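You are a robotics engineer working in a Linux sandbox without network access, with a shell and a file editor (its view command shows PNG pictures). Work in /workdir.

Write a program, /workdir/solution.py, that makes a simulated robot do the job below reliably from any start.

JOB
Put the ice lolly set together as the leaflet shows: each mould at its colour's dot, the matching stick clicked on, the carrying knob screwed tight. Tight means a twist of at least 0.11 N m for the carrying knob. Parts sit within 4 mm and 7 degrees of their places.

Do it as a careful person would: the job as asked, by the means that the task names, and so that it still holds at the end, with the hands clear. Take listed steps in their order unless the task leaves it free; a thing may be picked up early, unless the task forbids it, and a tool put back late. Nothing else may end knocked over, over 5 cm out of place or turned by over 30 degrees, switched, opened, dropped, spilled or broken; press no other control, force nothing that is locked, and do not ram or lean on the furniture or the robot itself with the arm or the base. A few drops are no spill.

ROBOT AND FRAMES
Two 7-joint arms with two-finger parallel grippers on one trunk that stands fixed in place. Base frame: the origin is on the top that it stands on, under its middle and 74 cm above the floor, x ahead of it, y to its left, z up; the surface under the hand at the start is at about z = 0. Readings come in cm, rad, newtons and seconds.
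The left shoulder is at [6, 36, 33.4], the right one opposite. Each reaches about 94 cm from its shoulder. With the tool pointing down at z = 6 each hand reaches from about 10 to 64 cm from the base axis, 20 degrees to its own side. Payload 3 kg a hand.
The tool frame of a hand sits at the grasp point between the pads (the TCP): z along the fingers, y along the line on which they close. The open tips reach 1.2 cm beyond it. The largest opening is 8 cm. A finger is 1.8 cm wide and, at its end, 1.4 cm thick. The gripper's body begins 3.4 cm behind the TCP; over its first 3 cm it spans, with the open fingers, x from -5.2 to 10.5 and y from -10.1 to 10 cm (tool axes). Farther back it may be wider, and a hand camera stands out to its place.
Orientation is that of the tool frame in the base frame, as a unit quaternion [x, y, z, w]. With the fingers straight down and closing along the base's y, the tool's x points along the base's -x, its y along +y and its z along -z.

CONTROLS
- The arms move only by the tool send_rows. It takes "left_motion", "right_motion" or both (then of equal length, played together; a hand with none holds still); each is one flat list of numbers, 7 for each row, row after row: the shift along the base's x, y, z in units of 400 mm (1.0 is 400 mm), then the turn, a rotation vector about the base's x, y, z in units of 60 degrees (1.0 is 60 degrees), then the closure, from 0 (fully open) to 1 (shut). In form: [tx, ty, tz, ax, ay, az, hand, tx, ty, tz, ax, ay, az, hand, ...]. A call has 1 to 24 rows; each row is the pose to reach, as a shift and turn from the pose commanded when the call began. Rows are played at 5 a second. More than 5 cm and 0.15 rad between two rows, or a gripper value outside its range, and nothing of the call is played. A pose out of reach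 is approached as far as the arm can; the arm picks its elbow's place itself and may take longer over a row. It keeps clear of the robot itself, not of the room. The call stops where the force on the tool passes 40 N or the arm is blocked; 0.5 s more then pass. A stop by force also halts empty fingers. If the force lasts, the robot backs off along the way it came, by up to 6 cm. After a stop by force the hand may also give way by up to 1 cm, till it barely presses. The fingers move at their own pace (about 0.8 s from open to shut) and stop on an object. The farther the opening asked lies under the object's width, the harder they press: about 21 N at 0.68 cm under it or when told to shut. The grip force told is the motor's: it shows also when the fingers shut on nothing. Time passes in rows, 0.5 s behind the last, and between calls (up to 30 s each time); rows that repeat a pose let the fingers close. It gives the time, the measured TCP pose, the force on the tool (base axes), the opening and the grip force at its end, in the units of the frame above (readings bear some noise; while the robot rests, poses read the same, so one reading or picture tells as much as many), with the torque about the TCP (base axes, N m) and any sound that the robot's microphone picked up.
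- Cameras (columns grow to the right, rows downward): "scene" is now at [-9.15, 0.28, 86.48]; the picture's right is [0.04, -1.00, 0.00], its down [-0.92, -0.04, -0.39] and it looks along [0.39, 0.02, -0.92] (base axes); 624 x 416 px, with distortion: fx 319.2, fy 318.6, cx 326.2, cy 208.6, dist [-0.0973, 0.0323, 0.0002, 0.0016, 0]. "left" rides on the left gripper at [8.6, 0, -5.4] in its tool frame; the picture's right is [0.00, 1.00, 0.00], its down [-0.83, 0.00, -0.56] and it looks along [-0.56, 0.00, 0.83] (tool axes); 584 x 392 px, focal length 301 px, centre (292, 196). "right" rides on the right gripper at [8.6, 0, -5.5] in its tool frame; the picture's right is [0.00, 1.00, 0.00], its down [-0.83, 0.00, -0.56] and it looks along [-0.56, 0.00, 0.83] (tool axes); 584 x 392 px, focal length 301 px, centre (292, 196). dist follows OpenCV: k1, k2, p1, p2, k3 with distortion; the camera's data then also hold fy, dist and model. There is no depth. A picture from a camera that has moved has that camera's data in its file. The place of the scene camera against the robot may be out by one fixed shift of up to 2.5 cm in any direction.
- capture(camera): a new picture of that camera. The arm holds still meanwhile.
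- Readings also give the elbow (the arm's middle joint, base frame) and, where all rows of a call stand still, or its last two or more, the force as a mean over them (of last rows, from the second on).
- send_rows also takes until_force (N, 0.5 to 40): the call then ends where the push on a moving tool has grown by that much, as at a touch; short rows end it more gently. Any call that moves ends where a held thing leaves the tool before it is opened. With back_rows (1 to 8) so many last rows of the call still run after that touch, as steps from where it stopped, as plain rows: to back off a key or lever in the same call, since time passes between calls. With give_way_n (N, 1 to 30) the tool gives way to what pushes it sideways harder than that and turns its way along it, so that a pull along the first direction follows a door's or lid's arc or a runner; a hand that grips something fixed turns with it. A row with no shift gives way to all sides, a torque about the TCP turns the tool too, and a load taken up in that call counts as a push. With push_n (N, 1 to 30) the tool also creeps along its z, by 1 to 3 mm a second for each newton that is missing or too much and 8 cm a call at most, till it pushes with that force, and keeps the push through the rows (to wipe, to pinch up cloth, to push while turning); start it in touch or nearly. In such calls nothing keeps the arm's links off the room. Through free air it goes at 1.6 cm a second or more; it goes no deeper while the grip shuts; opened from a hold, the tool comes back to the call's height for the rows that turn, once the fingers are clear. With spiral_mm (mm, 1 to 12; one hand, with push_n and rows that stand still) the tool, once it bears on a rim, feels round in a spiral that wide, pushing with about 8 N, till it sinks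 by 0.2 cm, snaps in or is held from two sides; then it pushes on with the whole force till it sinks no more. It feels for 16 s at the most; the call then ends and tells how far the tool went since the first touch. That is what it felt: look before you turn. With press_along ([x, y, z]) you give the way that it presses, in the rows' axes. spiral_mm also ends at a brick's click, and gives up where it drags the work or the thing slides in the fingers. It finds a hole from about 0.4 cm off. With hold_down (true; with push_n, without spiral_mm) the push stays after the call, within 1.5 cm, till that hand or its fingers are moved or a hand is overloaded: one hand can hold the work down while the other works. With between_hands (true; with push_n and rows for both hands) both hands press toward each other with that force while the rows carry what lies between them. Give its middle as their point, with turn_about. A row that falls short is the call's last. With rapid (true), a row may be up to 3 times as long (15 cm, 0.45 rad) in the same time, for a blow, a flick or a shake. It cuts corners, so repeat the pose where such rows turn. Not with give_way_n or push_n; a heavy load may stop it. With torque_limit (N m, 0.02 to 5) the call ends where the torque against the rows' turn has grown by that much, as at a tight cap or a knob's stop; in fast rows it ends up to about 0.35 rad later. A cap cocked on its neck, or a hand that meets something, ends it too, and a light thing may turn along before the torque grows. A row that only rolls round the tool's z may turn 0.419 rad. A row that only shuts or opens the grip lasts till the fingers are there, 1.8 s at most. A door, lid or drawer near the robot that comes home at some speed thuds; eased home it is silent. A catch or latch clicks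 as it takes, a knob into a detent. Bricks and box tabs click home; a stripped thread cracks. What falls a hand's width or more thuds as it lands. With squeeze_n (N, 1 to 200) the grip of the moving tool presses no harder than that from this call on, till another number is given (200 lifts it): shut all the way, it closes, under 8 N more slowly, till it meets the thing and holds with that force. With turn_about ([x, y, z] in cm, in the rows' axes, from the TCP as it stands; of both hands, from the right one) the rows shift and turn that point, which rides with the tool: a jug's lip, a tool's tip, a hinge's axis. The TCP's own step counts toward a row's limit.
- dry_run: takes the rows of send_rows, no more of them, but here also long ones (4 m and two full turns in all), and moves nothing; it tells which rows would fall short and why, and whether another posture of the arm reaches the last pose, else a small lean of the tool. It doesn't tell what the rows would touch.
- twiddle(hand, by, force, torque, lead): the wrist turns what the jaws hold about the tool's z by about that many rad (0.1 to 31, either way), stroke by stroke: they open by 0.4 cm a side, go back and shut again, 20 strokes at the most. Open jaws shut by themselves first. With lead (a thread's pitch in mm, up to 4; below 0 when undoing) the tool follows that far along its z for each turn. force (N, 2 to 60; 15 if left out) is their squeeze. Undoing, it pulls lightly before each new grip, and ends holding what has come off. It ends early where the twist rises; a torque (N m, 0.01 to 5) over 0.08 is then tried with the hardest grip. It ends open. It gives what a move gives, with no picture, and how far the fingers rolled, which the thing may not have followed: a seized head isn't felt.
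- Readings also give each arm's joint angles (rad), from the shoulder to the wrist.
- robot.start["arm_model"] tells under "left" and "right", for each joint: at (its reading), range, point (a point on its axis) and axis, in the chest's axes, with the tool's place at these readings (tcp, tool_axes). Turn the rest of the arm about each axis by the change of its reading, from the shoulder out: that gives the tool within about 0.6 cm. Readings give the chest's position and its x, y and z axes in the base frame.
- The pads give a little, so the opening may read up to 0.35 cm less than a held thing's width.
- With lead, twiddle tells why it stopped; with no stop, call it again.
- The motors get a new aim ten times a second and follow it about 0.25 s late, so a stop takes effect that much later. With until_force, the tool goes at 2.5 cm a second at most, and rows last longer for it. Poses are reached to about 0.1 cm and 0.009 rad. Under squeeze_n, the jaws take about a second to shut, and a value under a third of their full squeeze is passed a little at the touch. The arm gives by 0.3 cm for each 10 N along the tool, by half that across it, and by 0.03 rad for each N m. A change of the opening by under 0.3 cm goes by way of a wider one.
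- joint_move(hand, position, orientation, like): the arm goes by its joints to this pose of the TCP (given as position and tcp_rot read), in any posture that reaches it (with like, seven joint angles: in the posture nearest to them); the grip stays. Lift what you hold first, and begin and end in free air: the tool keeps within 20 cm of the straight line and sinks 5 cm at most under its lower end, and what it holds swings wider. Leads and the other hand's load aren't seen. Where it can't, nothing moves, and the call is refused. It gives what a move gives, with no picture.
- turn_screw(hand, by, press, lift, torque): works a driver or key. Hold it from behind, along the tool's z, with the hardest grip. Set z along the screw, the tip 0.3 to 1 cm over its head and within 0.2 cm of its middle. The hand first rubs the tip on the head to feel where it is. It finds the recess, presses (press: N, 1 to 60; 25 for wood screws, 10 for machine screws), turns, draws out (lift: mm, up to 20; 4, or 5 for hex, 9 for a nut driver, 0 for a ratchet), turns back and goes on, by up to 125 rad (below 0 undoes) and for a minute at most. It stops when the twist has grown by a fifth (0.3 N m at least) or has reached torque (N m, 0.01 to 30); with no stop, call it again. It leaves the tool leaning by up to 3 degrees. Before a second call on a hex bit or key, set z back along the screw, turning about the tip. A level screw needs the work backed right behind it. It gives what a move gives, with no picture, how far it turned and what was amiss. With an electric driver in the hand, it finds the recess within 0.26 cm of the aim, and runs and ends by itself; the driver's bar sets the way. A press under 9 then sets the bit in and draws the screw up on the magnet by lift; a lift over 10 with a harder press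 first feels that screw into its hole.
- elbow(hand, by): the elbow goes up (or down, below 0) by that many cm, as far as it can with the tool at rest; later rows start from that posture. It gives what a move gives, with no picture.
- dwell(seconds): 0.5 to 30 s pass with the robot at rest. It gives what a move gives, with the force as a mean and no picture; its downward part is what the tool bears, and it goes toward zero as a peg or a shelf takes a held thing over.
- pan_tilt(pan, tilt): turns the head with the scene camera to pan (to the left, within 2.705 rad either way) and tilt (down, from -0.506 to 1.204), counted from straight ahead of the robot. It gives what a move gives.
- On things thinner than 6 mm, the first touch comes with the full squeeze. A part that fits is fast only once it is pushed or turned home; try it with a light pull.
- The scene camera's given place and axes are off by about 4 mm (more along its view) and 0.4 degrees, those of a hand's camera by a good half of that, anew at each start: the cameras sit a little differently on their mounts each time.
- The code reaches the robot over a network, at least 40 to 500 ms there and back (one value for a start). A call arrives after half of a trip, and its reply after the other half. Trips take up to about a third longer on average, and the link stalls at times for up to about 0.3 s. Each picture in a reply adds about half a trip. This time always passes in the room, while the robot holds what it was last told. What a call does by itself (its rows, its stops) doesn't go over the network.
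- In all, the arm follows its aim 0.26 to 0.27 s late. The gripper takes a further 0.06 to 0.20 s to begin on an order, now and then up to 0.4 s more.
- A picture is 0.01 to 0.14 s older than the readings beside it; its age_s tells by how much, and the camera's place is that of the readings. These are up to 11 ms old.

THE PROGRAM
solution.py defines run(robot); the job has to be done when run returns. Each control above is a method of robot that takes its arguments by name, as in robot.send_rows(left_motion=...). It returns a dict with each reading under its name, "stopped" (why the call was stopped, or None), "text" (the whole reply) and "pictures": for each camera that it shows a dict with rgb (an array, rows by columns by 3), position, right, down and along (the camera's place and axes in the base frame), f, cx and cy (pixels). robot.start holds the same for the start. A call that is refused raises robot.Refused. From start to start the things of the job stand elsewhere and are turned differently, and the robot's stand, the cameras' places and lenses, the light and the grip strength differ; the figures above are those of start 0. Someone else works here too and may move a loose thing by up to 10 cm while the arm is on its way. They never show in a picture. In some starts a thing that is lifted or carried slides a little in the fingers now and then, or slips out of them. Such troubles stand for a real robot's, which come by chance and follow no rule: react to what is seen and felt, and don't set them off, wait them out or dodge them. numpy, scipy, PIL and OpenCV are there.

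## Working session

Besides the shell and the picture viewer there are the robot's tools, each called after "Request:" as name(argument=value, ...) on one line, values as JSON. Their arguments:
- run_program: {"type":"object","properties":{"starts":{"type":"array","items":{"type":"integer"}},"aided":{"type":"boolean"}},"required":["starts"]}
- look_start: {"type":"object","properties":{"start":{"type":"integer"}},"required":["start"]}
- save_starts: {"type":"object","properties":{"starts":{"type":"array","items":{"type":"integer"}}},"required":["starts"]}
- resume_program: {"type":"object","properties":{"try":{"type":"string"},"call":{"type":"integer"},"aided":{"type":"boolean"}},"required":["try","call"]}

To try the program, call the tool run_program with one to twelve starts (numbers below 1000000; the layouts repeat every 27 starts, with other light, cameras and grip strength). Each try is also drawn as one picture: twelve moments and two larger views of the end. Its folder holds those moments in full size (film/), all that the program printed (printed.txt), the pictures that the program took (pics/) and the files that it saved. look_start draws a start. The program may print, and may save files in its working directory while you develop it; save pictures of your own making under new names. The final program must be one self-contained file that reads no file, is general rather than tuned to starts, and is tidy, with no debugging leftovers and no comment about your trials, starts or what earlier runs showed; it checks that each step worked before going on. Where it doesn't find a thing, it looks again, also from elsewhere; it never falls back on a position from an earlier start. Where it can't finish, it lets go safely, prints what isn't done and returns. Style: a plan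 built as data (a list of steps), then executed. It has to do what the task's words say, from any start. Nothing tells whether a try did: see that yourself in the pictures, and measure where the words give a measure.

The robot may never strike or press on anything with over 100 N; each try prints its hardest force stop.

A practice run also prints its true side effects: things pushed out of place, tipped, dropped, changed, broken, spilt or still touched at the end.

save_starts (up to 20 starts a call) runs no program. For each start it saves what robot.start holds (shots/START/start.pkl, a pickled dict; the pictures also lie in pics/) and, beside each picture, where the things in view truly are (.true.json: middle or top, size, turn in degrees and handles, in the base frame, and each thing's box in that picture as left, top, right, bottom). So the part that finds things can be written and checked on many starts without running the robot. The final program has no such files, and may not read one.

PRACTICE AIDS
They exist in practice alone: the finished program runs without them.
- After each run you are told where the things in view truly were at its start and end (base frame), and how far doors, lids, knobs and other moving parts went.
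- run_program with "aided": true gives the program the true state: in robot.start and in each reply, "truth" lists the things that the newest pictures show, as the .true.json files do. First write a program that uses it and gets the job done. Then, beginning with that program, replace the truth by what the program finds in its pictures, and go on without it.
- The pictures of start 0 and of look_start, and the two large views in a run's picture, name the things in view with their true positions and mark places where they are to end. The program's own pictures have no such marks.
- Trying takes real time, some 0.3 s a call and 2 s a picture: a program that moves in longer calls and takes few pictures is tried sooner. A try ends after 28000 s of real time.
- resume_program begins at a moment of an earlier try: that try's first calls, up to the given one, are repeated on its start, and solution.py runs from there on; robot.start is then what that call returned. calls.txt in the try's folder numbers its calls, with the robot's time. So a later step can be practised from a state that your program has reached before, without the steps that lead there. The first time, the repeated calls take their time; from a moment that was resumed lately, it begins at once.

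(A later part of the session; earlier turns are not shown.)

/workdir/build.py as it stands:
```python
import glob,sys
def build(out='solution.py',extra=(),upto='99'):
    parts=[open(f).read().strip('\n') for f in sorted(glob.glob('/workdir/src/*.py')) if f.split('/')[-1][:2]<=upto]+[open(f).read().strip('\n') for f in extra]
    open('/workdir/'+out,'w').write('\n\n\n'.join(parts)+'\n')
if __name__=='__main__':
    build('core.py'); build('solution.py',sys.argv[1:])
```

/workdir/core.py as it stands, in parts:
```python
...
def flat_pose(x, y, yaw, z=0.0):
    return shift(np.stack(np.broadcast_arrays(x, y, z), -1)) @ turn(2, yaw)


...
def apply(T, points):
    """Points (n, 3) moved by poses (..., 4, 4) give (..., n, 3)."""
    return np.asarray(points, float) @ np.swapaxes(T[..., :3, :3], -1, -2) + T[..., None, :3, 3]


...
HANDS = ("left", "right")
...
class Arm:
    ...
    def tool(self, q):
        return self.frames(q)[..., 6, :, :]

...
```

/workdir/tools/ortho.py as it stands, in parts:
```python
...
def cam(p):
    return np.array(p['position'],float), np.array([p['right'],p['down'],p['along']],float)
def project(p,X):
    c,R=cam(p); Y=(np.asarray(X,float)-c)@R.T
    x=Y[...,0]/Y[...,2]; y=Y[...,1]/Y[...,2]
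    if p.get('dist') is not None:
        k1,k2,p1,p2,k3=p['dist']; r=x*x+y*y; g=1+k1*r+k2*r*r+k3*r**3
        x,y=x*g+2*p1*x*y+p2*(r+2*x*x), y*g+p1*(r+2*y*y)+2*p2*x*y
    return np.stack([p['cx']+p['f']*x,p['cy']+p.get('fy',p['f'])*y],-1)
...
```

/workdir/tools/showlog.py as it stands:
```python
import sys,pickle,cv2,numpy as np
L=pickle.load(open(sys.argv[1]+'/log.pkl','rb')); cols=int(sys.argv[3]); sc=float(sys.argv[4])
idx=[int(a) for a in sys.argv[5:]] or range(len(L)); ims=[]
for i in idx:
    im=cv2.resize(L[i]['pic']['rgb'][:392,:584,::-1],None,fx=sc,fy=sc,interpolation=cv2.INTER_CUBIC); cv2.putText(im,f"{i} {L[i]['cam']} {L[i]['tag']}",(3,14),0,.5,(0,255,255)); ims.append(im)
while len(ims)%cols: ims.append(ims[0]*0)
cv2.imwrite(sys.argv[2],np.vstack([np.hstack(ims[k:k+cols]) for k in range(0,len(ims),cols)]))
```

Request:
run_program(starts=[0,1,2,6,9,11,14,15,17,19,23,24], aided=true)

```text
start 0: the program ran to its end; ended at 74 s after 54 calls; force stops 0; side effects: none; picture: runs/008_start0/film.png
truly, at the start (base frame, cm): lolly rack middle [32.5, 6.2, 3.2], turned 73.0 degrees; red lolly mould middle [33.8, 33.6, 4.5], turned -86.0 degrees; orange lolly mould middle [40.7, 41.9, 4.5], turned -86.0 degrees; yellow lolly mould middle [34.3, 25.8, 4.5], turned -86.0 degrees; green lolly mould middle [41.8, 26.4, 4.5], turned -86.0 degrees; blue lolly mould middle [35.5, 52.8, 4.0], turned 26.0 degrees; purple lolly mould middle [41.2, 34.1, 4.5], turned -86.0 degrees; red lolly stick middle [43.6, -50.2, 1.9], turned -127.0 degrees; orange lolly stick middle [19.4, -39.7, 3.0], turned 179.0 degrees; yellow lolly stick middle [38.5, -21.5, 5.9], turned -90.0 degrees; green lolly stick middle [22.7, -28.2, 3.0], turned 89.0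 degrees; blue lolly stick middle [38.5, -13.7, 5.9], turned -90.0 degrees; purple lolly stick middle [15.1, -24.8, 3.0], turned 28.0 degrees; carrying knob middle [20.6, 36.4, 5.2], turned -113.0 degrees; orange t-shirt middle [61.8, -35.3, 3.6]; lolly leaflet middle [59.6, 11.9, 13.3], turned -89.0 degrees
truly, at the end (base frame, cm): lolly rack middle [32.5, 6.2, 3.2], turned 73.0 degrees; red lolly mould middle [33.8, 33.6, 4.5], turned -86.0 degrees; orange lolly mould middle [40.7, 41.9, 4.5], turned -86.0 degrees; yellow lolly mould middle [34.3, 25.8, 4.5], turned -86.0 degrees; green lolly mould middle [41.8, 26.4, 4.5], turned -86.0 degrees; blue lolly mould middle [35.5, 52.8, 4.0], turned 26.0 degrees; purple lolly mould middle [41.2, 34.1, 4.5], turned -86.0 degrees; red lolly stick middle [43.6, -50.2, 1.9], turned -127.0 degrees; orange lolly stick middle [19.4, -39.7, 3.0], turned 179.0 degrees; yellow lolly stick middle [38.5, -21.5, 5.9], turned -90.0 degrees; green lolly stick middle [22.7, -28.2, 3.0], turned 89.0 degrees; blue lolly stick middle [38.5, -13.7, 5.9], turned -90.0 degrees; purple lolly stick middle [15.1, -24.8, 3.0], turned 28.0 degrees; carrying knob middle [20.6, 36.4, 5.2], turned -113.0 degrees; second window sash middle [85.3, 18.4, 75.0], turned to 0.0 degrees (shut 0.0, open 80.0)
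truly, parts that move: second window sash turns from 0 (shut) to 80 (open) degrees: 0 at the start, 0 to 0 on the way, 0 at the end

start 1: the program ran to its end; ended at 70 s after 49 calls; force stops 0; side effects: none; picture: runs/008_start1/film.png
truly, at the start (base frame, cm): lolly rack middle [18.6, 1.8, 3.2], turned 45.0 degrees; red lolly mould middle [34.8, 29.6, 4.5], turned -89.0 degrees; orange lolly mould middle [42.1, 37.6, 4.5], turned -89.0 degrees; yellow lolly mould middle [35.0, 21.8, 4.5], turned -89.0 degrees; green lolly mould middle [42.5, 22.0, 4.5], turned -89.0 degrees; blue lolly mould middle [34.6, 37.4, 4.5], turned -89.0 degrees; purple lolly mould middle [42.3, 29.8, 4.5], turned -89.0 degrees; red lolly stick middle [53.6, -31.6, 3.0], turned 31.0 degrees; orange lolly stick middle [17.8, -43.9, 3.0], turned 180.0 degrees; yellow lolly stick middle [63.6, -29.5, 3.0], turned 174.0 degrees; green lolly stick middle [30.5, -18.7, 5.9], turned -90.0 degrees; blue lolly stick middle [38.5, -18.7, 5.9], turned -90.0 degrees; purple lolly stick middle [30.5, -26.5, 5.9], turned -90.0 degrees; carrying knob middle [20.5, 25.3, 5.2], turned 97.0 degrees; lolly leaflet middle [60.8, 0.3, 13.3], turned -89.0 degrees; orange t-shirt middle [61.8, -40.3, 3.6]
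truly, at the end (base frame, cm): lolly rack middle [18.6, 1.8, 3.2], turned 45.0 degrees; red lolly mould middle [34.8, 29.6, 4.5], turned -89.0 degrees; orange lolly mould middle [42.1, 37.6, 4.5], turned -89.0 degrees; yellow lolly mould middle [35.0, 21.8, 4.5], turned -89.0 degrees; green lolly mould middle [42.5, 22.0, 4.5], turned -89.0 degrees; blue lolly mould middle [34.6, 37.4, 4.5], turned -89.0 degrees; purple lolly mould middle [42.3, 29.8, 4.5], turned -89.0 degrees; red lolly stick middle [53.6, -31.6, 3.0], turned 31.0 degrees; yellow lolly stick middle [63.6, -29.5, 3.0], turned 174.0 degrees; green lolly stick middle [30.5, -18.7, 5.9], turned -90.0 degrees; blue lolly stick middle [38.5, -18.7, 5.9], turned -90.0 degrees; purple lolly stick middle [30.5, -26.5, 5.9], turned -90.0 degrees; carrying knob middle [20.5, 25.3, 5.2], turned 97.0 degrees; second window sash middle [85.3, 13.4, 75.0], turned to 0.0 degrees (shut 0.0, open 80.0)
truly, parts that move: second window sash turns from 0 (shut) to 80 (open) degrees: 0 at the start, 0 to 0 on the way, 0 at the end
none yellow lolly stick

start 2: the program ran to its end; ended at 70 s after 45 calls; force stops 0; side effects: none; picture: runs/008_start2/film.png
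truly, at the start (base frame, cm): lolly rack middle [20.4, 8.0, 3.2], turned 13.0 degrees; red lolly mould middle [29.5, 33.5, 4.5], turned -90.0 degrees; orange lolly mould middle [37.0, 41.3, 4.5], turned -90.0 degrees; yellow lolly mould middle [29.5, 25.7, 4.5], turned -90.0 degrees; green lolly mould middle [37.2, 18.5, 4.0], turned 49.0 degrees; blue lolly mould middle [29.5, 41.3, 4.5], turned -90.0 degrees; purple lolly mould middle [37.0, 33.5, 4.5], turned -90.0 degrees; red lolly stick middle [33.7, -30.2, 5.9], turned -93.0 degrees; orange lolly stick middle [26.9, -35.6, 5.7], turned -2.0 degrees; yellow lolly stick middle [34.1, -22.4, 5.9], turned -93.0 degrees; green lolly stick middle [26.5, -14.2, 5.9], turned -93.0 degrees; blue lolly stick middle [34.5, -14.6, 5.9], turned -93.0 degrees; purple lolly stick middle [10.9, -21.8, 1.9], turned 165.0 degrees; carrying knob middle [21.4, 31.7, 3.4], turned -137.0 degrees; lolly leaflet middle [53.4, -0.7, 13.3], turned -89.0 degrees; drying stand middle [30.1, -22.2, 3.4], turned -93.0 degrees
truly, at the end (base frame, cm): lolly rack middle [20.4, 8.0, 3.2], turned 13.0 degrees; red lolly mould middle [29.5, 33.5, 4.5], turned -90.0 degrees; orange lolly mould middle [37.0, 41.3, 4.5], turned -90.0 degrees; yellow lolly mould middle [29.5, 25.7, 4.5], turned -90.0 degrees; green lolly mould middle [37.2, 18.5, 4.0], turned 49.0 degrees; blue lolly mould middle [29.5, 41.3, 4.5], turned -90.0 degrees; purple lolly mould middle [37.0, 33.5, 4.5], turned -90.0 degrees; red lolly stick middle [33.7, -30.2, 5.9], turned -93.0 degrees; orange lolly stick middle [26.9, -35.6, 5.7], turned -2.0 degrees; yellow lolly stick middle [34.1, -22.4, 5.9], turned -93.0 degrees; green lolly stick middle [26.5, -14.2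, 5.9], turned -93.0 degrees; blue lolly stick middle [34.5, -14.6, 5.9], turned -93.0 degrees; purple lolly stick middle [10.9, -21.8, 1.9], turned 165.0 degrees; carrying knob middle [21.4, 31.7, 3.4], turned -137.0 degrees; second window sash middle [80.3, 18.4, 75.0], turned to 0.0 degrees (shut 0.0, open 80.0)
truly, parts that move: second window sash turns from 0 (shut) to 80 (open) degrees: 0 at the start, 0 to 0 on the way, 0 at the end

start 6: the program ran to its end; ended at 65 s after 52 calls; force stops 0; side effects: none; picture: runs/008_start6/film.png
truly, at the start (base frame, cm): lolly rack middle [28.4, -10.2, 3.2], turned 169.0 degrees; red lolly mould middle [34.5, 18.5, 4.5], turned -90.0 degrees; orange lolly mould middle [47.7, 38.5, 4.0], turned -128.0 degrees; yellow lolly mould middle [34.5, 10.7, 4.5], turned -90.0 degrees; green lolly mould middle [42.0, 10.7, 4.5], turned -90.0 degrees; blue lolly mould middle [33.9, 32.3, 4.0], turned -162.0 degrees; purple lolly mould middle [42.0, 18.5, 4.5], turned -90.0 degrees; red lolly stick middle [45.5, -41.3, 1.3], turned -86.0 degrees; orange lolly stick middle [28.0, -44.6, 5.9], turned -94.0 degrees; yellow lolly stick middle [43.1, -39.7, 2.6], turned -44.0 degrees; green lolly stick middle [29.1, -29.0, 5.9], turned -94.0 degrees; blue lolly stick middle [37.1, -29.6, 5.9], turned -94.0 degrees; purple lolly stick middle [28.6, -36.8, 5.9], turned -94.0 degrees; carrying knob middle [19.0, 23.4, 5.2], turned 56.0 degrees; lolly leaflet middle [58.5, -7.3, 13.3], turned -91.0 degrees; drying stand middle [32.5, -37.1, 3.4], turned -94.0 degrees
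truly, at the end (base frame, cm): lolly rack middle [28.4, -10.2, 3.2], turned 169.0 degrees; red lolly mould middle [34.5, 18.5, 4.5], turned -90.0 degrees; orange lolly mould middle [47.7, 38.5, 4.0], turned -128.0 degrees; yellow lolly mould middle [34.5, 10.7, 4.5], turned -90.0 degrees; green lolly mould middle [42.0, 10.7, 4.5], turned -90.0 degrees; blue lolly mould middle [33.9, 32.3, 4.0], turned -162.0 degrees; purple lolly mould middle [42.0, 18.5, 4.5], turned -90.0 degrees; red lolly stick middle [45.5, -41.3, 1.3], turned -86.0 degrees; orange lolly stick middle [28.0, -44.6, 5.9], turned -94.0 degrees; yellow lolly stick middle [43.1, -39.7, 2.6], turned -44.0 degrees; green lolly stick middle [29.1, -29.0, 5.9], turned -94.0 degrees; blue lolly stick middle [37.1, -29.6, 5.9], turned -94.0 degrees; purple lolly stick middle [28.6, -36.8, 5.9], turned -94.0 degrees; carrying knob middle [19.0, 23.4, 5.2], turned 56.0 degrees; second window sash middle [85.4, 3.3, 75.0], turned to 0.0 degrees (shut 0.0, open 80.0)
truly, parts that move: second window sash turns from 0 (shut) to 80 (open) degrees: 0 at the start, 0 to 0 on the way, 0 at the end

start 9: the program ran to its end; ended at 67 s after 51 calls; force stops 0; side effects: none; picture: runs/008_start9/film.png
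truly, at the start (base frame, cm): lolly rack middle [22.7, 2.0, 3.2], turned -70.0 degrees; red lolly mould middle [31.5, 30.2, 4.5], turned -99.0 degrees; orange lolly mould middle [40.1, 36.8, 4.5], turned -99.0 degrees; yellow lolly mould middle [30.4, 22.5, 4.5], turned -99.0 degrees; green lolly mould middle [37.9, 6.6, 4.0], turned -42.0 degrees; blue lolly mould middle [32.7, 38.0, 4.5], turned -99.0 degrees; purple lolly mould middle [39.0, 29.1, 4.5], turned -99.0 degrees; red lolly stick middle [39.8, -52.4, 1.9], turned -80.0 degrees; orange lolly stick middle [33.5, -56.2, 1.9], turned 15.0 degrees; yellow lolly stick middle [38.5, -26.5, 5.9], turned -90.0 degrees; green lolly stick middle [7.9, -24.1, 3.0], turned 8.0 degrees; blue lolly stick middle [38.5, -18.7, 5.9], turned -90.0 degrees; purple lolly stick middle [30.5, -26.5, 5.9], turned -90.0 degrees; carrying knob middle [19.5, 37.1, 5.2], turned 173.0 degrees; orange t-shirt middle [61.8, -40.3, 3.6]; lolly leaflet middle [60.0, -5.5, 13.3], turned -96.0 degrees
truly, at the end (base frame, cm): lolly rack middle [22.7, 2.0, 3.2], turned -70.0 degrees; red lolly mould middle [31.5, 30.2, 4.5], turned -99.0 degrees; orange lolly mould middle [40.1, 36.8, 4.5], turned -99.0 degrees; yellow lolly mould middle [30.4, 22.5, 4.5], turned -99.0 degrees; green lolly mould middle [37.9, 6.6, 4.0], turned -42.0 degrees; blue lolly mould middle [32.7, 38.0, 4.5], turned -99.0 degrees; purple lolly mould middle [39.0, 29.1, 4.5], turned -99.0 degrees; red lolly stick middle [39.8, -52.4, 1.9], turned -80.0 degrees; orange lolly stick middle [33.5, -56.2, 1.9], turned 15.0 degrees; yellow lolly stick middle [38.5, -26.5, 5.9], turned -90.0 degrees; green lolly stick middle [7.9, -24.1, 3.0], turned 8.0 degrees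; blue lolly stick middle [38.5, -18.7, 5.9], turned -90.0 degrees; purple lolly stick middle [30.5, -26.5, 5.9], turned -90.0 degrees; carrying knob middle [19.5, 37.1, 5.2], turned 173.0 degrees; second window sash middle [85.4, 13.3, 75.0], turned to 0.0 degrees (shut 0.0, open 80.0)
truly, parts that move: second window sash turns from 0 (shut) to 80 (open) degrees: 0 at the start, 0 to 0 on the way, 0 at the end

start 11: the program ran to its end; ended at 86 s after 53 calls; force stops 0; side effects: none; picture: runs/008_start11/film.png
truly, at the start (base frame, cm): lolly rack middle [17.1, 0.5, 3.2], turned -98.0 degrees; red lolly mould middle [34.7, 27.2, 4.5], turned -86.0 degrees; orange lolly mould middle [41.6, 35.5, 4.5], turned -86.0 degrees; yellow lolly mould middle [35.2, 19.4, 4.5], turned -86.0 degrees; green lolly mould middle [42.7, 19.9, 4.5], turned -86.0 degrees; blue lolly mould middle [34.1, 35.0, 4.5], turned -86.0 degrees; purple lolly mould middle [42.1, 27.7, 4.5], turned -86.0 degrees; red lolly stick middle [32.5, -44.1, 3.0], turned -172.0 degrees; orange lolly stick middle [28.6, -42.5, 2.2], turned -166.0 degrees; yellow lolly stick middle [49.0, -20.4, 1.9], turned 69.0 degrees; green lolly stick middle [24.0, -20.1, 1.9], turned -111.0 degrees; blue lolly stick middle [42.6, -16.8, 5.9], turned -87.0 degrees; purple lolly stick middle [35.1, -25.0, 5.9], turned -87.0 degrees; carrying knob middle [18.3, 26.2, 5.2], turned 54.0 degrees; lolly leaflet middle [60.8, 1.4, 13.3], turned -91.0 degrees; drying stand middle [39.1, -24.8, 3.4], turned -87.0 degrees
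truly, at the end (base frame, cm): lolly rack middle [17.1, 0.5, 3.2], turned -98.0 degrees; red lolly mould middle [34.7, 27.2, 4.5], turned -86.0 degrees; orange lolly mould middle [41.6, 35.5, 4.5], turned -86.0 degrees; yellow lolly mould middle [35.2, 19.4, 4.5], turned -86.0 degrees; green lolly mould middle [42.7, 19.9, 4.5], turned -86.0 degrees; blue lolly mould middle [34.1, 35.0, 4.5], turned -86.0 degrees; purple lolly mould middle [42.1, 27.7, 4.5], turned -86.0 degrees; red lolly stick middle [32.5, -44.1, 3.0], turned -172.0 degrees; orange lolly stick middle [28.6, -42.5, 2.2], turned -166.0 degrees; yellow lolly stick middle [49.0, -20.4, 1.9], turned 69.0 degrees; green lolly stick middle [24.0, -20.1, 1.9], turned -111.0 degrees; blue lolly stick middle [42.6, -16.8, 5.9], turned -87.0 degrees; purple lolly stick middle [35.1, -25.0, 5.9], turned -87.0 degrees; carrying knob middle [18.3, 26.2, 5.2], turned 54.0 degrees; second window sash middle [85.4, 13.3, 75.0], turned to 0.0 degrees (shut 0.0, open 80.0)
truly, parts that move: second window sash turns from 0 (shut) to 80 (open) degrees: 0 at the start, 0 to 0 on the way, 0 at the end

start 14: the program ran to its end; ended at 95 s after 57 calls; force stops 0; side effects: none; picture: runs/008_start14/film.png
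truly, at the start (base frame, cm): lolly rack middle [29.1, -6.6, 3.2], turned -155.0 degrees; red lolly mould middle [34.5, 18.5, 4.5], turned -90.0 degrees; orange lolly mould middle [39.4, 35.8, 4.0], turned -36.0 degrees; yellow lolly mould middle [34.5, 10.7, 4.5], turned -90.0 degrees; green lolly mould middle [42.0, 10.7, 4.5], turned -90.0 degrees; blue lolly mould middle [30.9, 33.0, 4.0], turned 8.0 degrees; purple lolly mould middle [42.0, 18.5, 4.5], turned -90.0 degrees; red lolly stick middle [40.4, -41.4, 5.9], turned -86.0 degrees; orange lolly stick middle [41.2, -53.8, 3.0], turned -9.0 degrees; yellow lolly stick middle [39.9, -33.6, 5.9], turned -86.0 degrees; green lolly stick middle [24.0, -23.5, 4.7], turned -161.0 degrees; blue lolly stick middle [39.3, -25.8, 5.9], turned -86.0 degrees; purple lolly stick middle [19.5, -33.4, 1.9], turned 137.0 degrees; carrying knob middle [19.1, 26.3, 5.2], turned 123.0 degrees; lolly leaflet middle [60.6, -11.8, 13.3], turned -90.0 degrees; orange t-shirt middle [61.8, -50.3, 3.6]
truly, at the end (base frame, cm): lolly rack middle [29.1, -6.6, 3.2], turned -155.0 degrees; red lolly mould middle [34.5, 18.5, 4.5], turned -90.0 degrees; orange lolly mould middle [39.4, 35.8, 4.0], turned -36.0 degrees; yellow lolly mould middle [34.5, 10.7, 4.5], turned -90.0 degrees; green lolly mould middle [42.0, 10.7, 4.5], turned -90.0 degrees; blue lolly mould middle [30.9, 33.0, 4.0], turned 8.0 degrees; purple lolly mould middle [42.0, 18.5, 4.5], turned -90.0 degrees; red lolly stick middle [40.4, -41.4, 5.9], turned -86.0 degrees; orange lolly stick middle [41.2, -53.8, 3.0], turned -9.0 degrees; yellow lolly stick middle [39.9, -33.6, 5.9], turned -86.0 degrees; green lolly stick middle [24.0, -23.5, 4.7], turned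 -161.0 degrees; blue lolly stick middle [39.3, -25.8, 5.9], turned -86.0 degrees; purple lolly stick middle [19.5, -33.4, 1.9], turned 137.0 degrees; carrying knob middle [19.1, 26.3, 5.2], turned 123.0 degrees; second window sash middle [85.4, 3.4, 75.0], turned to 0.0 degrees (shut 0.0, open 80.0)
truly, parts that move: second window sash turns from 0 (shut) to 80 (open) degrees: 0 at the start, 0 to 0 on the way, 0 at the end

start 15: the program ran to its end; ended at 78 s after 46 calls; force stops 0; side effects: none; picture: runs/008_start15/film.png
truly, at the start (base frame, cm): lolly rack middle [24.6, 0.4, 3.2], turned -47.0 degrees; red lolly mould middle [32.8, 30.0, 4.5], turned -100.0 degrees; orange lolly mould middle [41.6, 36.3, 4.5], turned -100.0 degrees; yellow lolly mould middle [31.4, 22.4, 4.5], turned -100.0 degrees; green lolly mould middle [43.0, 7.1, 4.0], turned 26.0 degrees; blue lolly mould middle [34.3, 37.7, 4.5], turned -100.0 degrees; purple lolly mould middle [40.2, 28.7, 4.5], turned -100.0 degrees; red lolly stick middle [41.9, -38.2, 5.9], turned -94.0 degrees; orange lolly stick middle [33.9, -37.7, 5.9], turned -94.0 degrees; yellow lolly stick middle [42.3, -30.4, 5.9], turned -94.0 degrees; green lolly stick middle [34.8, -22.1, 5.9], turned -94.0 degrees; blue lolly stick middle [48.2, -7.9, 2.9], turned 5.0 degrees; purple lolly stick middle [34.3, -29.9, 5.9], turned -94.0 degrees; carrying knob middle [25.5, 31.4, 5.7], turned 80.0 degrees; lolly leaflet middle [61.5, 6.9, 13.3], turned -89.0 degrees; orange t-shirt middle [61.8, -40.3, 3.6]
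truly, at the end (base frame, cm): lolly rack middle [24.6, 0.4, 3.2], turned -47.0 degrees; red lolly mould middle [32.8, 30.0, 4.5], turned -100.0 degrees; orange lolly mould middle [41.6, 36.3, 4.5], turned -100.0 degrees; yellow lolly mould middle [31.4, 22.4, 4.5], turned -100.0 degrees; green lolly mould middle [43.0, 7.1, 4.0], turned 26.0 degrees; blue lolly mould middle [34.3, 37.7, 4.5], turned -100.0 degrees; purple lolly mould middle [40.2, 28.7, 4.5], turned -100.0 degrees; red lolly stick middle [41.9, -38.2, 5.9], turned -94.0 degrees; orange lolly stick middle [33.9, -37.7, 5.9], turned -94.0 degrees; yellow lolly stick middle [42.3, -30.4, 5.9], turned -94.0 degrees; green lolly stick middle [34.8, -22.1, 5.9], turned -94.0 degrees; blue lolly stick middle [48.2, -7.9, 2.9], turned 5.0 degrees; purple lolly stick middle [34.3, -29.9, 5.9], turned -94.0 degrees; carrying knob middle [25.5, 31.4, 5.7], turned 80.0 degrees; second window sash middle [85.4, 13.3, 75.0], turned to 0.0 degrees (shut 0.0, open 80.0)
truly, parts that move: second window sash turns from 0 (shut) to 80 (open) degrees: 0 at the start, 0 to 0 on the way, 0 at the end

start 17: the program ran to its end; ended at 74 s after 53 calls; force stops 0; side effects: none; picture: runs/008_start17/film.png
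truly, at the start (base frame, cm): lolly rack middle [26.9, -6.4, 3.2], turned -5.0 degrees; red lolly mould middle [29.5, 23.5, 4.5], turned -90.0 degrees; orange lolly mould middle [40.4, 38.0, 4.0], turned -1.0 degrees; yellow lolly mould middle [29.5, 15.7, 4.5], turned -90.0 degrees; green lolly mould middle [37.0, 15.7, 4.5], turned -90.0 degrees; blue lolly mould middle [29.5, 31.3, 4.5], turned -90.0 degrees; purple lolly mould middle [37.0, 23.5, 4.5], turned -90.0 degrees; red lolly stick middle [38.0, -63.5, 3.8], turned 100.0 degrees; orange lolly stick middle [25.5, -61.4, 3.0], turned -81.0 degrees; yellow lolly stick middle [33.7, -33.9, 5.9], turned -91.0 degrees; green lolly stick middle [25.8, -26.0, 5.9], turned -91.0 degrees; blue lolly stick middle [39.5, -36.8, 1.9], turned 81.0 degrees; purple lolly stick middle [25.7, -33.8, 5.9], turned -91.0 degrees; carrying knob middle [14.9, 18.9, 5.2], turned 142.0 degrees; drying stand middle [29.7, -33.9, 3.4], turned -91.0 degrees; orange t-shirt middle [56.8, -45.3, 3.6]
truly, at the end (base frame, cm): lolly rack middle [26.9, -6.4, 3.2], turned -5.0 degrees; red lolly mould middle [29.5, 23.5, 4.5], turned -90.0 degrees; orange lolly mould middle [40.4, 38.0, 4.0], turned -1.0 degrees; yellow lolly mould middle [29.5, 15.7, 4.5], turned -90.0 degrees; green lolly mould middle [37.0, 15.7, 4.5], turned -90.0 degrees; blue lolly mould middle [29.5, 31.3, 4.5], turned -90.0 degrees; purple lolly mould middle [37.0, 23.5, 4.5], turned -90.0 degrees; red lolly stick middle [38.0, -63.5, 3.8], turned 100.0 degrees; orange lolly stick middle [25.5, -61.4, 3.0], turned -81.0 degrees; yellow lolly stick middle [33.7, -33.9, 5.9], turned -91.0 degrees; green lolly stick middle [25.8, -26.0, 5.9], turned -91.0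 degrees; blue lolly stick middle [39.5, -36.8, 1.9], turned 81.0 degrees; purple lolly stick middle [25.7, -33.8, 5.9], turned -91.0 degrees; carrying knob middle [14.9, 18.9, 5.2], turned 142.0 degrees; second window handle middle [72.8, 35.7, 63.7], turned to 0.0 degrees (shut 0.0, open 90.0); second window sash middle [80.3, 8.4, 75.0], turned to 0.0 degrees (shut 0.0, open 80.0)
truly, parts that move: second window handle turns from 0 (shut) to 90 (open) degrees: 0 at the start, 0 to 0 on the way, 0 at the end; second window sash turns from 0 (shut) to 80 (open) degrees: 0 at the start, 0 to 0 on the way, 0 at the end
none red lolly stick
none orange lolly stick

start 19: the program ran to its end; ended at 72 s after 52 calls; force stops 0; side effects: none; picture: runs/008_start19/film.png
truly, at the start (base frame, cm): lolly rack middle [24.6, -0.7, 3.2], turned -167.0 degrees; red lolly mould middle [23.9, 28.9, 4.5], turned -92.0 degrees; orange lolly mould middle [31.7, 36.4, 4.5], turned -92.0 degrees; yellow lolly mould middle [23.6, 21.1, 4.5], turned -92.0 degrees; green lolly mould middle [38.4, 12.5, 4.0], turned -168.0 degrees; blue lolly mould middle [24.2, 36.7, 4.5], turned -92.0 degrees; purple lolly mould middle [31.4, 28.6, 4.5], turned -92.0 degrees; red lolly stick middle [35.2, -34.9, 5.9], turned -92.0 degrees; orange lolly stick middle [19.2, -34.1, 1.9], turned 150.0 degrees; yellow lolly stick middle [35.4, -27.1, 5.9], turned -92.0 degrees; green lolly stick middle [18.5, -22.2, 3.0], turned -72.0 degrees; blue lolly stick middle [35.7, -19.3, 5.9], turned -92.0 degrees; purple lolly stick middle [18.9, -27.9, 1.8], turned -169.0 degrees; carrying knob middle [16.4, 29.2, 5.7], turned 88.0 degrees; orange t-shirt middle [56.8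, -40.3, 3.6]; lolly leaflet middle [54.3, 9.8, 13.3], turned -89.0 degrees
truly, at the end (base frame, cm): lolly rack middle [24.6, -0.7, 3.2], turned -167.0 degrees; red lolly mould middle [23.9, 28.9, 4.5], turned -92.0 degrees; orange lolly mould middle [31.7, 36.4, 4.5], turned -92.0 degrees; yellow lolly mould middle [23.6, 21.1, 4.5], turned -92.0 degrees; green lolly mould middle [38.4, 12.5, 4.0], turned -168.0 degrees; blue lolly mould middle [24.2, 36.7, 4.5], turned -92.0 degrees; purple lolly mould middle [31.4, 28.6, 4.5], turned -92.0 degrees; red lolly stick middle [35.2, -34.9, 5.9], turned -92.0 degrees; orange lolly stick middle [19.2, -34.1, 1.9], turned 150.0 degrees; yellow lolly stick middle [35.4, -27.1, 5.9], turned -92.0 degrees; green lolly stick middle [18.5, -22.2, 3.0], turned -72.0 degrees; blue lolly stick middle [35.7, -19.3, 5.9], turned -92.0 degrees; purple lolly stick middle [18.9, -27.9, 1.8], turned -169.0 degrees; carrying knob middle [16.4, 29.2, 5.7], turned 88.0 degrees; second window sash middle [80.4, 13.3, 75.0], turned to 0.0 degrees (shut 0.0, open 80.0)
truly, parts that move: second window sash turns from 0 (shut) to 80 (open) degrees: 0 at the start, 0 to 0 on the way, 0 at the end

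start 23: the program ran to its end; ended at 63 s after 50 calls; force stops 0; side effects: none; picture: runs/008_start23/film.png
truly, at the start (base frame, cm): lolly rack middle [24.1, -3.5, 3.2], turned -2.0 degrees; red lolly mould middle [34.5, 23.5, 4.5], turned -90.0 degrees; orange lolly mould middle [32.3, 41.2, 4.0], turned 69.0 degrees; yellow lolly mould middle [34.5, 15.7, 4.5], turned -90.0 degrees; green lolly mould middle [42.0, 15.7, 4.5], turned -90.0 degrees; blue lolly mould middle [34.5, 31.3, 4.5], turned -90.0 degrees; purple lolly mould middle [42.0, 23.5, 4.5], turned -90.0 degrees; red lolly stick middle [38.5, -39.3, 5.9], turned -90.0 degrees; yellow lolly stick middle [38.5, -31.5, 5.9], turned -90.0 degrees; green lolly stick middle [24.7, -21.4, 3.0], turned -25.0 degrees; blue lolly stick middle [37.9, -16.1, 4.7], turned -114.0 degrees; purple lolly stick middle [21.6, -34.1, 3.0], turned -88.0 degrees; carrying knob middle [20.0, 19.6, 5.2], turned 175.0 degrees; lolly leaflet middle [60.0, -8.8, 13.3], turned -92.0 degrees; orange t-shirt middle [61.8, -45.3, 3.6]; drying stand middle [34.5, -31.5, 3.4], turned -90.0 degrees
truly, at the end (base frame, cm): lolly rack middle [24.1, -3.5, 3.2], turned -2.0 degrees; red lolly mould middle [34.5, 23.5, 4.5], turned -90.0 degrees; orange lolly mould middle [32.3, 41.2, 4.0], turned 69.0 degrees; yellow lolly mould middle [34.5, 15.7, 4.5], turned -90.0 degrees; green lolly mould middle [42.0, 15.7, 4.5], turned -90.0 degrees; blue lolly mould middle [34.5, 31.3, 4.5], turned -90.0 degrees; purple lolly mould middle [42.0, 23.5, 4.5], turned -90.0 degrees; red lolly stick middle [38.5, -39.3, 5.9], turned -90.0 degrees; yellow lolly stick middle [38.5, -31.5, 5.9], turned -90.0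 degrees; green lolly stick middle [24.7, -21.4, 3.0], turned -25.0 degrees; blue lolly stick middle [37.9, -16.1, 4.7], turned -114.0 degrees; purple lolly stick middle [21.6, -34.1, 3.0], turned -88.0 degrees; carrying knob middle [20.0, 19.6, 5.2], turned 175.0 degrees; second window sash middle [85.3, 8.4, 75.0], turned to 0.0 degrees (shut 0.0, open 80.0)
truly, parts that move: second window sash turns from 0 (shut) to 80 (open) degrees: 0 at the start, 0 to 0 on the way, 0 at the end
none orange lolly stick

start 24: the program ran to its end; ended at 91 s after 58 calls; force stops 0; side effects: none; picture: runs/008_start24/film.png
truly, at the start (base frame, cm): lolly rack middle [35.0, -5.0, 3.2], turned 25.0 degrees; red lolly mould middle [34.0, 28.7, 4.5], turned -89.0 degrees; orange lolly mould middle [31.6, 48.1, 4.0], turned -69.0 degrees; yellow lolly mould middle [34.2, 20.9, 4.5], turned -89.0 degrees; green lolly mould middle [41.7, 21.1, 4.5], turned -89.0 degrees; blue lolly mould middle [33.8, 36.5, 4.5], turned -89.0 degrees; purple lolly mould middle [41.5, 28.9, 4.5], turned -89.0 degrees; red lolly stick middle [51.2, -40.6, 2.5], turned -174.0 degrees; orange lolly stick middle [32.8, -39.8, 5.9], turned -82.0 degrees; yellow lolly stick middle [52.0, -26.4, 1.9], turned 64.0 degrees; green lolly stick middle [30.7, -24.4, 5.9], turned -82.0 degrees; blue lolly stick middle [45.5, -23.2, 1.9], turned -86.0 degrees; purple lolly stick middle [31.8, -32.1, 5.9], turned -82.0 degrees; carrying knob middle [21.7, 28.0, 5.2], turned -23.0 degrees; lolly leaflet middle [61.6, 0.4, 13.3], turned -91.0 degrees; orange t-shirt middle [61.7, -40.3, 3.5]
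truly, at the end (base frame, cm): lolly rack middle [35.0, -5.0, 3.2], turned 25.0 degrees; red lolly mould middle [34.0, 28.7, 4.5], turned -89.0 degrees; orange lolly mould middle [31.6, 48.1, 4.0], turned -69.0 degrees; yellow lolly mould middle [34.2, 20.9, 4.5], turned -89.0 degrees; green lolly mould middle [41.7, 21.1, 4.5], turned -89.0 degrees; blue lolly mould middle [33.8, 36.5, 4.5], turned -89.0 degrees; purple lolly mould middle [41.5, 28.9, 4.5], turned -89.0 degrees; red lolly stick middle [51.2, -40.6, 2.5], turned -174.0 degrees; orange lolly stick middle [32.8, -39.8, 5.9], turned -82.0 degrees; yellow lolly stick middle [52.0, -26.4, 1.9], turned 64.0 degrees; green lolly stick middle [30.7, -24.4, 5.9], turned -82.0 degrees; blue lolly stick middle [45.5, -23.2, 1.9], turned -86.0 degrees; purple lolly stick middle [31.8, -32.1, 5.9], turned -82.0 degrees; carrying knob middle [21.7, 28.0, 5.2], turned -23.0 degrees; second window sash middle [85.3, 13.4, 75.0], turned to 0.0 degrees (shut 0.0, open 80.0)
truly, parts that move: second window sash turns from 0 (shut) to 80 (open) degrees: 0 at the start, 0 to 0 on the way, 0 at the end
```

```bash
cd /workdir; ls runs; du -sh runs; df -h /workdir | tail -1
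```

```text
003_start0
004_start0
005_start13
005_start15
006_start3
006_start4
007_start13
008_start0
008_start1
008_start11
008_start14
008_start15
008_start17
008_start19
008_start2
008_start23
008_start24
008_start6
008_start9
370M	runs
/dev/vda        252G  1.9G   80G   3% /
```

```bash
cd /workdir
python tools/showlog.py runs/008_start6 view/a.png 4 0.82 1 2 3 4 5 6 7 8 9 10 11 12 13 14 15
```

```text
(no output)
```

View /workdir/view/a.png

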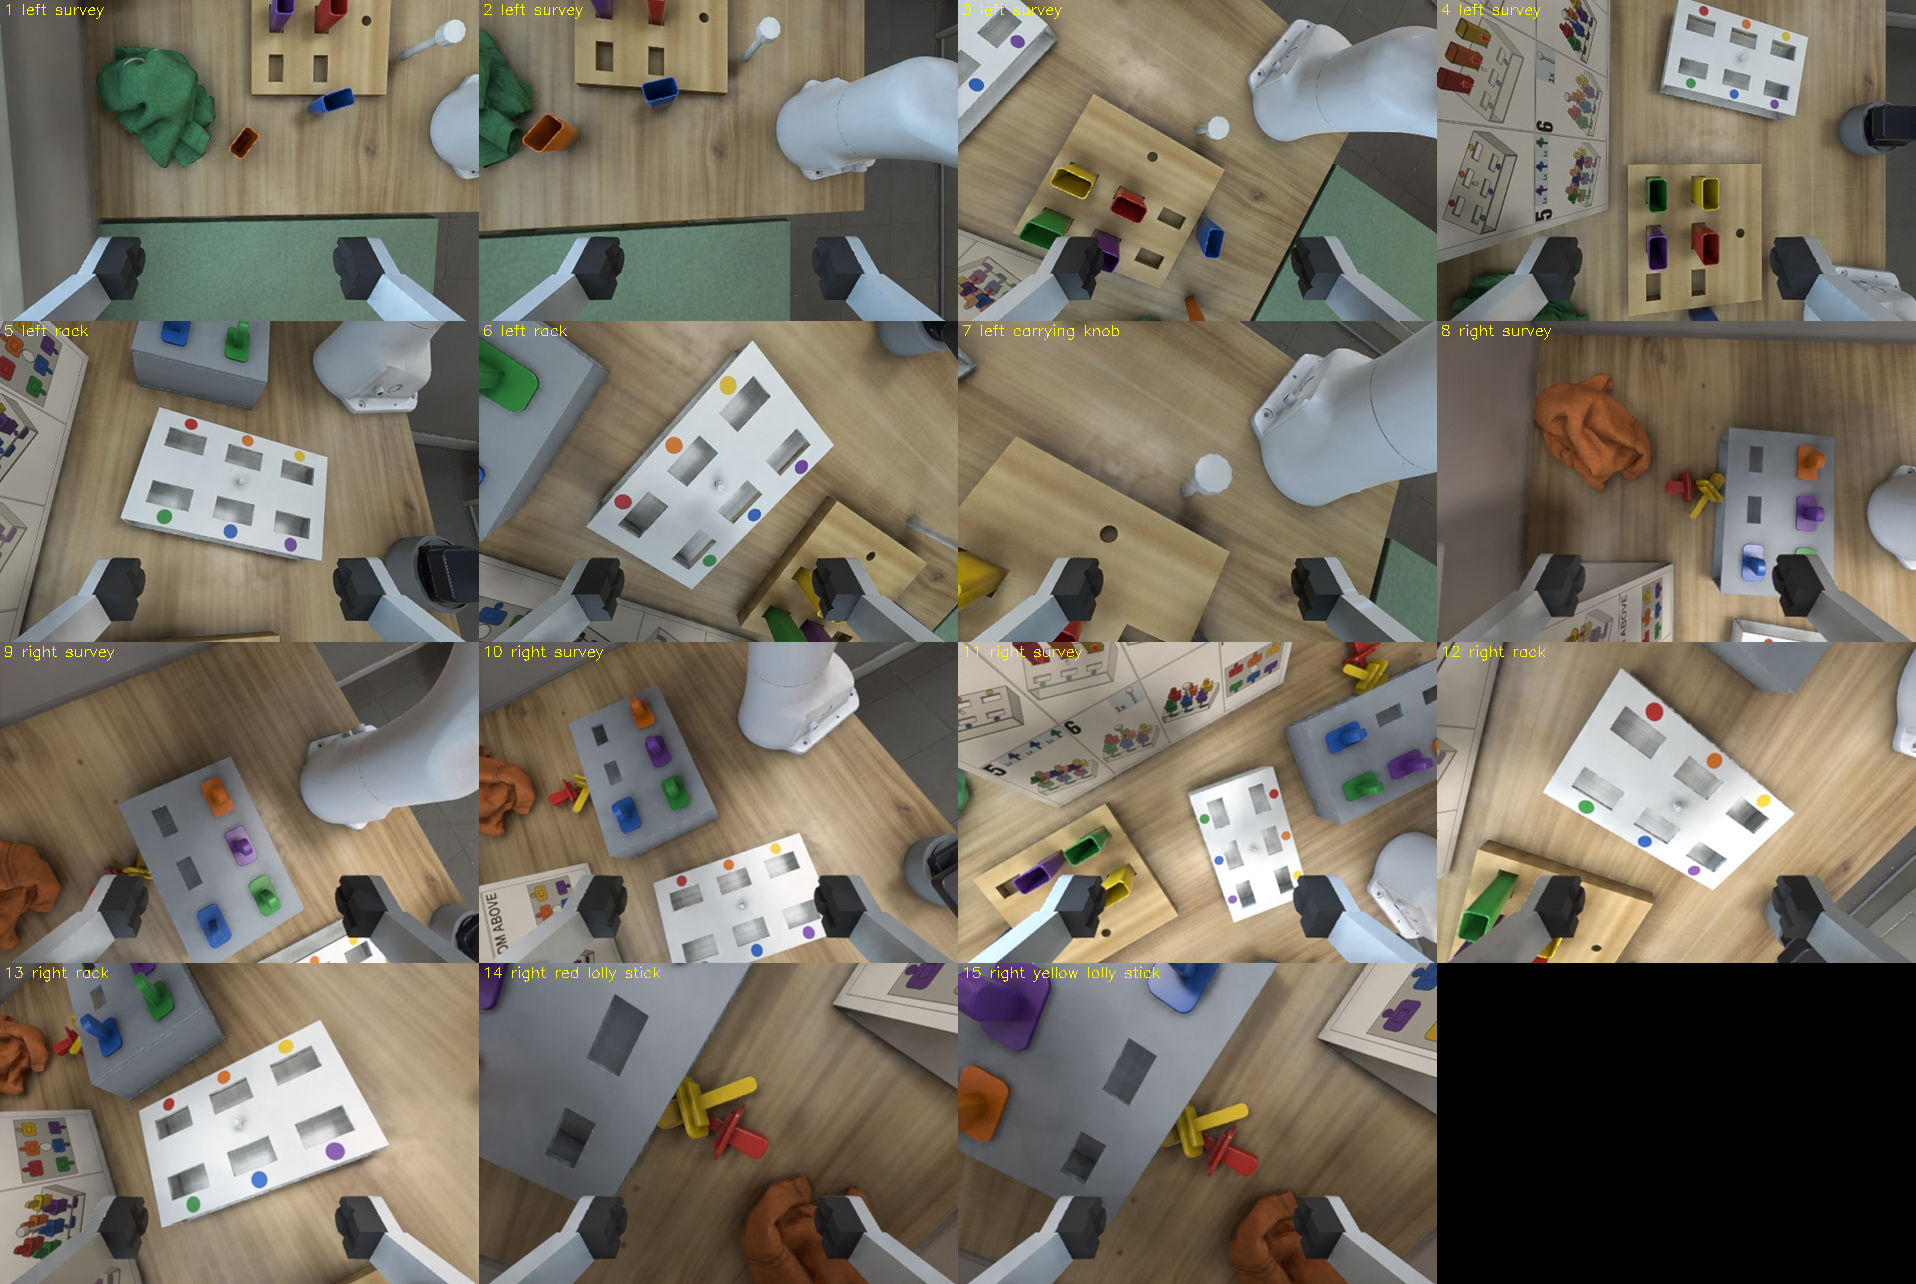

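```bash
cd /workdir && python -c "import matplotlib" ; cat > tools/colstat.py <<'E'
import sys; sys.path[:0]=['/workdir','/workdir/tools']
from core import *
from ortho import project, cam
import pickle,glob
COL=['red','orange','yellow','green','blue','purple']
DOT=dict(red=(-7.2,5.75),orange=(0,5.75),yellow=(7.2,5.75),green=(-7.2,-5.75),blue=(0,-5.75),purple=(7.2,-5.75))
def truth(L): return {t['name']:t for l in L for t in (l['truth'] or [])}
def tp(t,z=None): return flat_pose(t['centre'][0],t['centre'][1],np.radians(t['yaw']),t['centre'][2] if z is None else z)
def grid(xs,ys,z): return np.array([(x,y,z) for x in xs for y in ys])
if __name__=='__main__':
  rows=[]
  for f in sorted(glob.glob('runs/008_*/log.pkl')):
    L=pickle.load(open(f,'rb')); T=truth(L); P={}
    P['rack']=apply(tp(T['lolly rack'],0),grid([-10,-3.6,3.6,10],[-6,-1,1,6],5))
    for c in COL:
        P['dot '+c]=apply(tp(T['lolly rack'],0),[(*DOT[c],5)])
        t=T[c+' lolly mould']; P['mould '+c]=apply(tp(t),grid([-1.5,0,1.5],[-.5,.5],2.5))
        t=T.get(c+' lolly stick')
        if t and t['tilt']<5 and t['centre'][2]>5.5: P['stick '+c]=apply(tp(t),grid([-2,0,2],[-1,0,1],1.3))
    P['knob']=apply(tp(T['carrying knob']),np.concatenate([grid([-.6,.6],[-.6,.6],5.1),grid([0],[0],0),grid([0],[0],-2)]))[:6*(T['carrying knob']['tilt']<5)]
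    if 'drying stand' in T: P['stand']=apply(tp(T['drying stand'],0),grid([-11.5,11.5],[-7,0,7],6.8))
    else: print(f,list(T))
    lf=T['lolly leaflet']; P['leaflet']=apply(tp(lf,0),np.array([(x,-9.65+s*.45,s*.89) for x in (-20.3,-10.6,10.6,20.3) for s in (1,8,15)]))
    if 'mould block' in T: P['block']=apply(tp(T['mould block'],0),grid([-9,-5,5,9],[-9,-7],2.2))
    P['wood']=grid([3,8],[-18,-12,12,18],0); P['wood2']=grid([48,52],[-52,50],0)
    P['wall']=np.array([(x,-70,z) for x in (30,40,50) for z in (10,15)]+[(75,y,z) for y in (-45,-35,35,45) for z in (10,14)])
    for n in ('orange t-shirt','green t-shirt'):
        if n in T: P[n]=np.array(T[n]['centre'])+grid([-3,0,3],[-3,0,3],1)
    for i,l in enumerate(L[1:]):
        p=l['pic']; rgb=p['rgb'].astype(float); hsv=cv2.cvtColor(p['rgb'],cv2.COLOR_RGB2HSV_FULL)
        w=(hsv[...,0]*360./256>15)&(hsv[...,0]*360./256<50)&(hsv[...,1]>50)&(hsv[...,1]<150)
        wood=np.median(rgb[w],0)
        for n,X in P.items():
            if not len(X): continue
            c,R=cam(p); uv=project(p,X); ok=((X-c)@R[2]>1)&(uv[:,0]>2)&(uv[:,0]<580)&(uv[:,1]>2)&(uv[:,1]<270)
            for u,v in uv[ok].astype(int): rows.append((f,l['cam'],i,n,*rgb[v,u],*wood))
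  pickle.dump(rows,open('/tmp/rows.pkl','wb'))
  import colorsys
  names=sorted({r[3] for r in rows})
  for n in names:
    A=np.array([r[4:] for r in rows if r[3]==n]); 
    hs=np.array([colorsys.rgb_to_hsv(*a[:3]) for a in A]); h=(hs[:,0]*360+40)%360-40
    pc=lambda x,k=0: np.percentile(x,[3,15,50,85,97]).round(k)
    print(f'{n:15s}',len(A),'h',pc(h),'s',pc(hs[:,1],2),'v/wood',pc(hs[:,2]/A[:,3],2))
  for f in sorted({r[0] for r in rows}):
    o=[]
    for c in HANDS:
        A=np.array([r[4:] for r in rows if r[3]=='rack' and r[0]==f and r[1]==c]); m=np.median(A,0); o+=[(m[[0,2]]/m[1]).round(2),(m[[3,5]]/m[4]).round(2)]
    print(f[9:16],*o)
E
python build.py; python tools/colstat.py
```

```text
block           430 h [35. 39. 43. 47. 57.] s [0.22 0.26 0.33 0.41 0.44] v/wood [1.01 1.08 1.16 1.26 1.35]
dot blue        76 h [217. 218. 219. 220. 221.] s [0.61 0.65 0.7  0.74 0.77] v/wood [1.11 1.26 1.38 1.46 1.63]
dot green       70 h [124. 128. 132. 135. 138.] s [0.47 0.5  0.54 0.6  0.63] v/wood [0.9  1.   1.09 1.16 1.29]
dot orange      76 h [25. 26. 28. 29. 30.] s [0.65 0.68 0.73 0.78 0.8 ] v/wood [1.27 1.39 1.47 1.59 1.67]
dot purple      58 h [254. 260. 263. 267. 270.] s [0.46 0.49 0.54 0.57 0.59] v/wood [0.97 1.08 1.17 1.28 1.45]
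dot red         66 h [-3. -1.  1.  2.  3.] s [0.56 0.58 0.64 0.68 0.7 ] v/wood [1.   1.12 1.24 1.36 1.45]
dot yellow      65 h [48. 51. 52. 54. 57.] s [0.62 0.68 0.73 0.78 0.8 ] v/wood [1.29 1.36 1.48 1.56 1.87]
green t-shirt   127 h [131. 143. 149. 153. 155.] s [0.42 0.45 0.48 0.52 0.57] v/wood [0.47 0.61 0.83 0.93 0.99]
knob            284 h [ 60. 189. 204. 211. 228.] s [0.03 0.06 0.13 0.18 0.21] v/wood [0.86 1.05 1.54 1.73 2.03]
leaflet         285 h [ 22.  33.  49. 104. 180.] s [0.01 0.03 0.07 0.13 0.18] v/wood [0.61 0.8  1.03 1.26 1.76]
mould blue      196 h [217. 218. 221. 228. 236.] s [0.63 0.72 0.92 1.   1.  ] v/wood [0.12 0.25 0.47 0.85 1.4 ]
mould green     160 h [114. 120. 127. 135. 138.] s [0.41 0.53 0.82 0.97 1.  ] v/wood [0.07 0.13 0.3  0.77 1.02]
mould orange    184 h [ 2. 15. 22. 28. 31.] s [0.71 0.83 0.97 1.   1.  ] v/wood [0.17 0.29 0.49 0.81 1.23]
mould purple    183 h [253. 258. 265. 278. 288.] s [0.47 0.51 0.72 0.87 1.  ] v/wood [0.06 0.15 0.38 0.62 1.08]
mould red       227 h [-2.  0.  1.  4.  7.] s [0.51 0.69 0.88 1.   1.  ] v/wood [0.11 0.2  0.39 0.83 1.15]
mould yellow    227 h [38. 42. 49. 54. 58.] s [0.61 0.8  0.97 1.   1.  ] v/wood [0.21 0.31 0.5  0.98 1.38]
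orange t-shirt  197 h [21. 22. 23. 24. 25.] s [0.62 0.65 0.69 0.73 0.8 ] v/wood [0.62 0.82 1.01 1.24 1.36]
rack            1073 h [  0. 192. 204. 212. 226.] s [0.   0.04 0.1  0.14 0.18] v/wood [1.33 1.48 1.63 1.79 2.07]
stand           285 h [202. 206. 210. 215. 218.] s [0.07 0.12 0.17 0.2  0.24] v/wood [0.75 0.89 1.13 1.45 1.75]
stick blue      185 h [216. 217. 219. 220. 222.] s [0.55 0.7  0.77 0.83 0.86] v/wood [0.53 0.71 1.04 1.28 1.44]
stick green     193 h [127. 129. 132. 134. 138.] s [0.45 0.59 0.64 0.67 0.72] v/wood [0.49 0.56 0.76 0.96 1.11]
stick orange    112 h [21. 23. 26. 27. 29.] s [0.56 0.69 0.81 0.89 0.91] v/wood [0.68 0.86 1.19 1.72 2.21]
stick purple    230 h [259. 261. 265. 269. 273.] s [0.29 0.53 0.61 0.64 0.67] v/wood [0.5  0.62 0.81 1.17 1.7 ]
stick red       178 h [-4. -0.  1.  2.  5.] s [0.48 0.64 0.73 0.77 0.78] v/wood [0.6  0.7  0.95 1.33 1.75]
stick yellow    249 h [48. 49. 51. 53. 54.] s [0.53 0.75 0.84 0.9  0.92] v/wood [0.68 0.8  1.07 1.42 1.97]
wall            108 h [ 15.  20.  40. 191. 214.] s [0.03 0.05 0.09 0.14 0.17] v/wood [0.55 0.62 0.94 1.14 1.92]
wood            487 h [32. 36. 39. 45. 57.] s [0.12 0.19 0.26 0.31 0.36] v/wood [0.91 0.98 1.08 1.3  1.59]
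wood2           152 h [ 30.  33.  36.  63. 146.] s [0.06 0.15 0.35 0.41 0.58] v/wood [0.56 0.74 0.88 1.07 1.13]
start0/ [0.96 1.04] [1.13 0.76] [0.93 1.03] [1.12 0.77]
start1/ [0.95 1.06] [1.12 0.81] [0.96 1.02] [1.12 0.81]
start11 [0.88 1.09] [1.06 0.81] [0.94 1.06] [1.1  0.81]
start14 [0.94 1.07] [1.11 0.81] [0.93 1.08] [1.11 0.82]
start15 [0.92 1.06] [1.09 0.8 ] [0.94 1.02] [1.09 0.81]
start17 [0.92 1.06] [1.1  0.82] [0.94 1.03] [1.11 0.82]
start19 [0.93 1.02] [1.09 0.78] [1. 1.] [1.1  0.81]
start2/ [0.97 1.  ] [1.13 0.78] [0.97 1.04] [1.12 0.8 ]
start23 [1.01 1.01] [1.16 0.78] [0.93 1.05] [1.09 0.81]
start24 [0.88 1.06] [1.06 0.79] [0.93 1.04] [1.1 0.8]
start6/ [0.96 1.02] [1.12 0.78] [0.99 1.  ] [1.14 0.8 ]
start9/ [0.93 1.04] [1.1 0.8] [0.96 1.04] [1.12 0.8 ]Traceback (most recent call last):
  File "<string>", line 1, in <module>
    import matplotlib
ModuleNotFoundError: No module named 'matplotlib'
```

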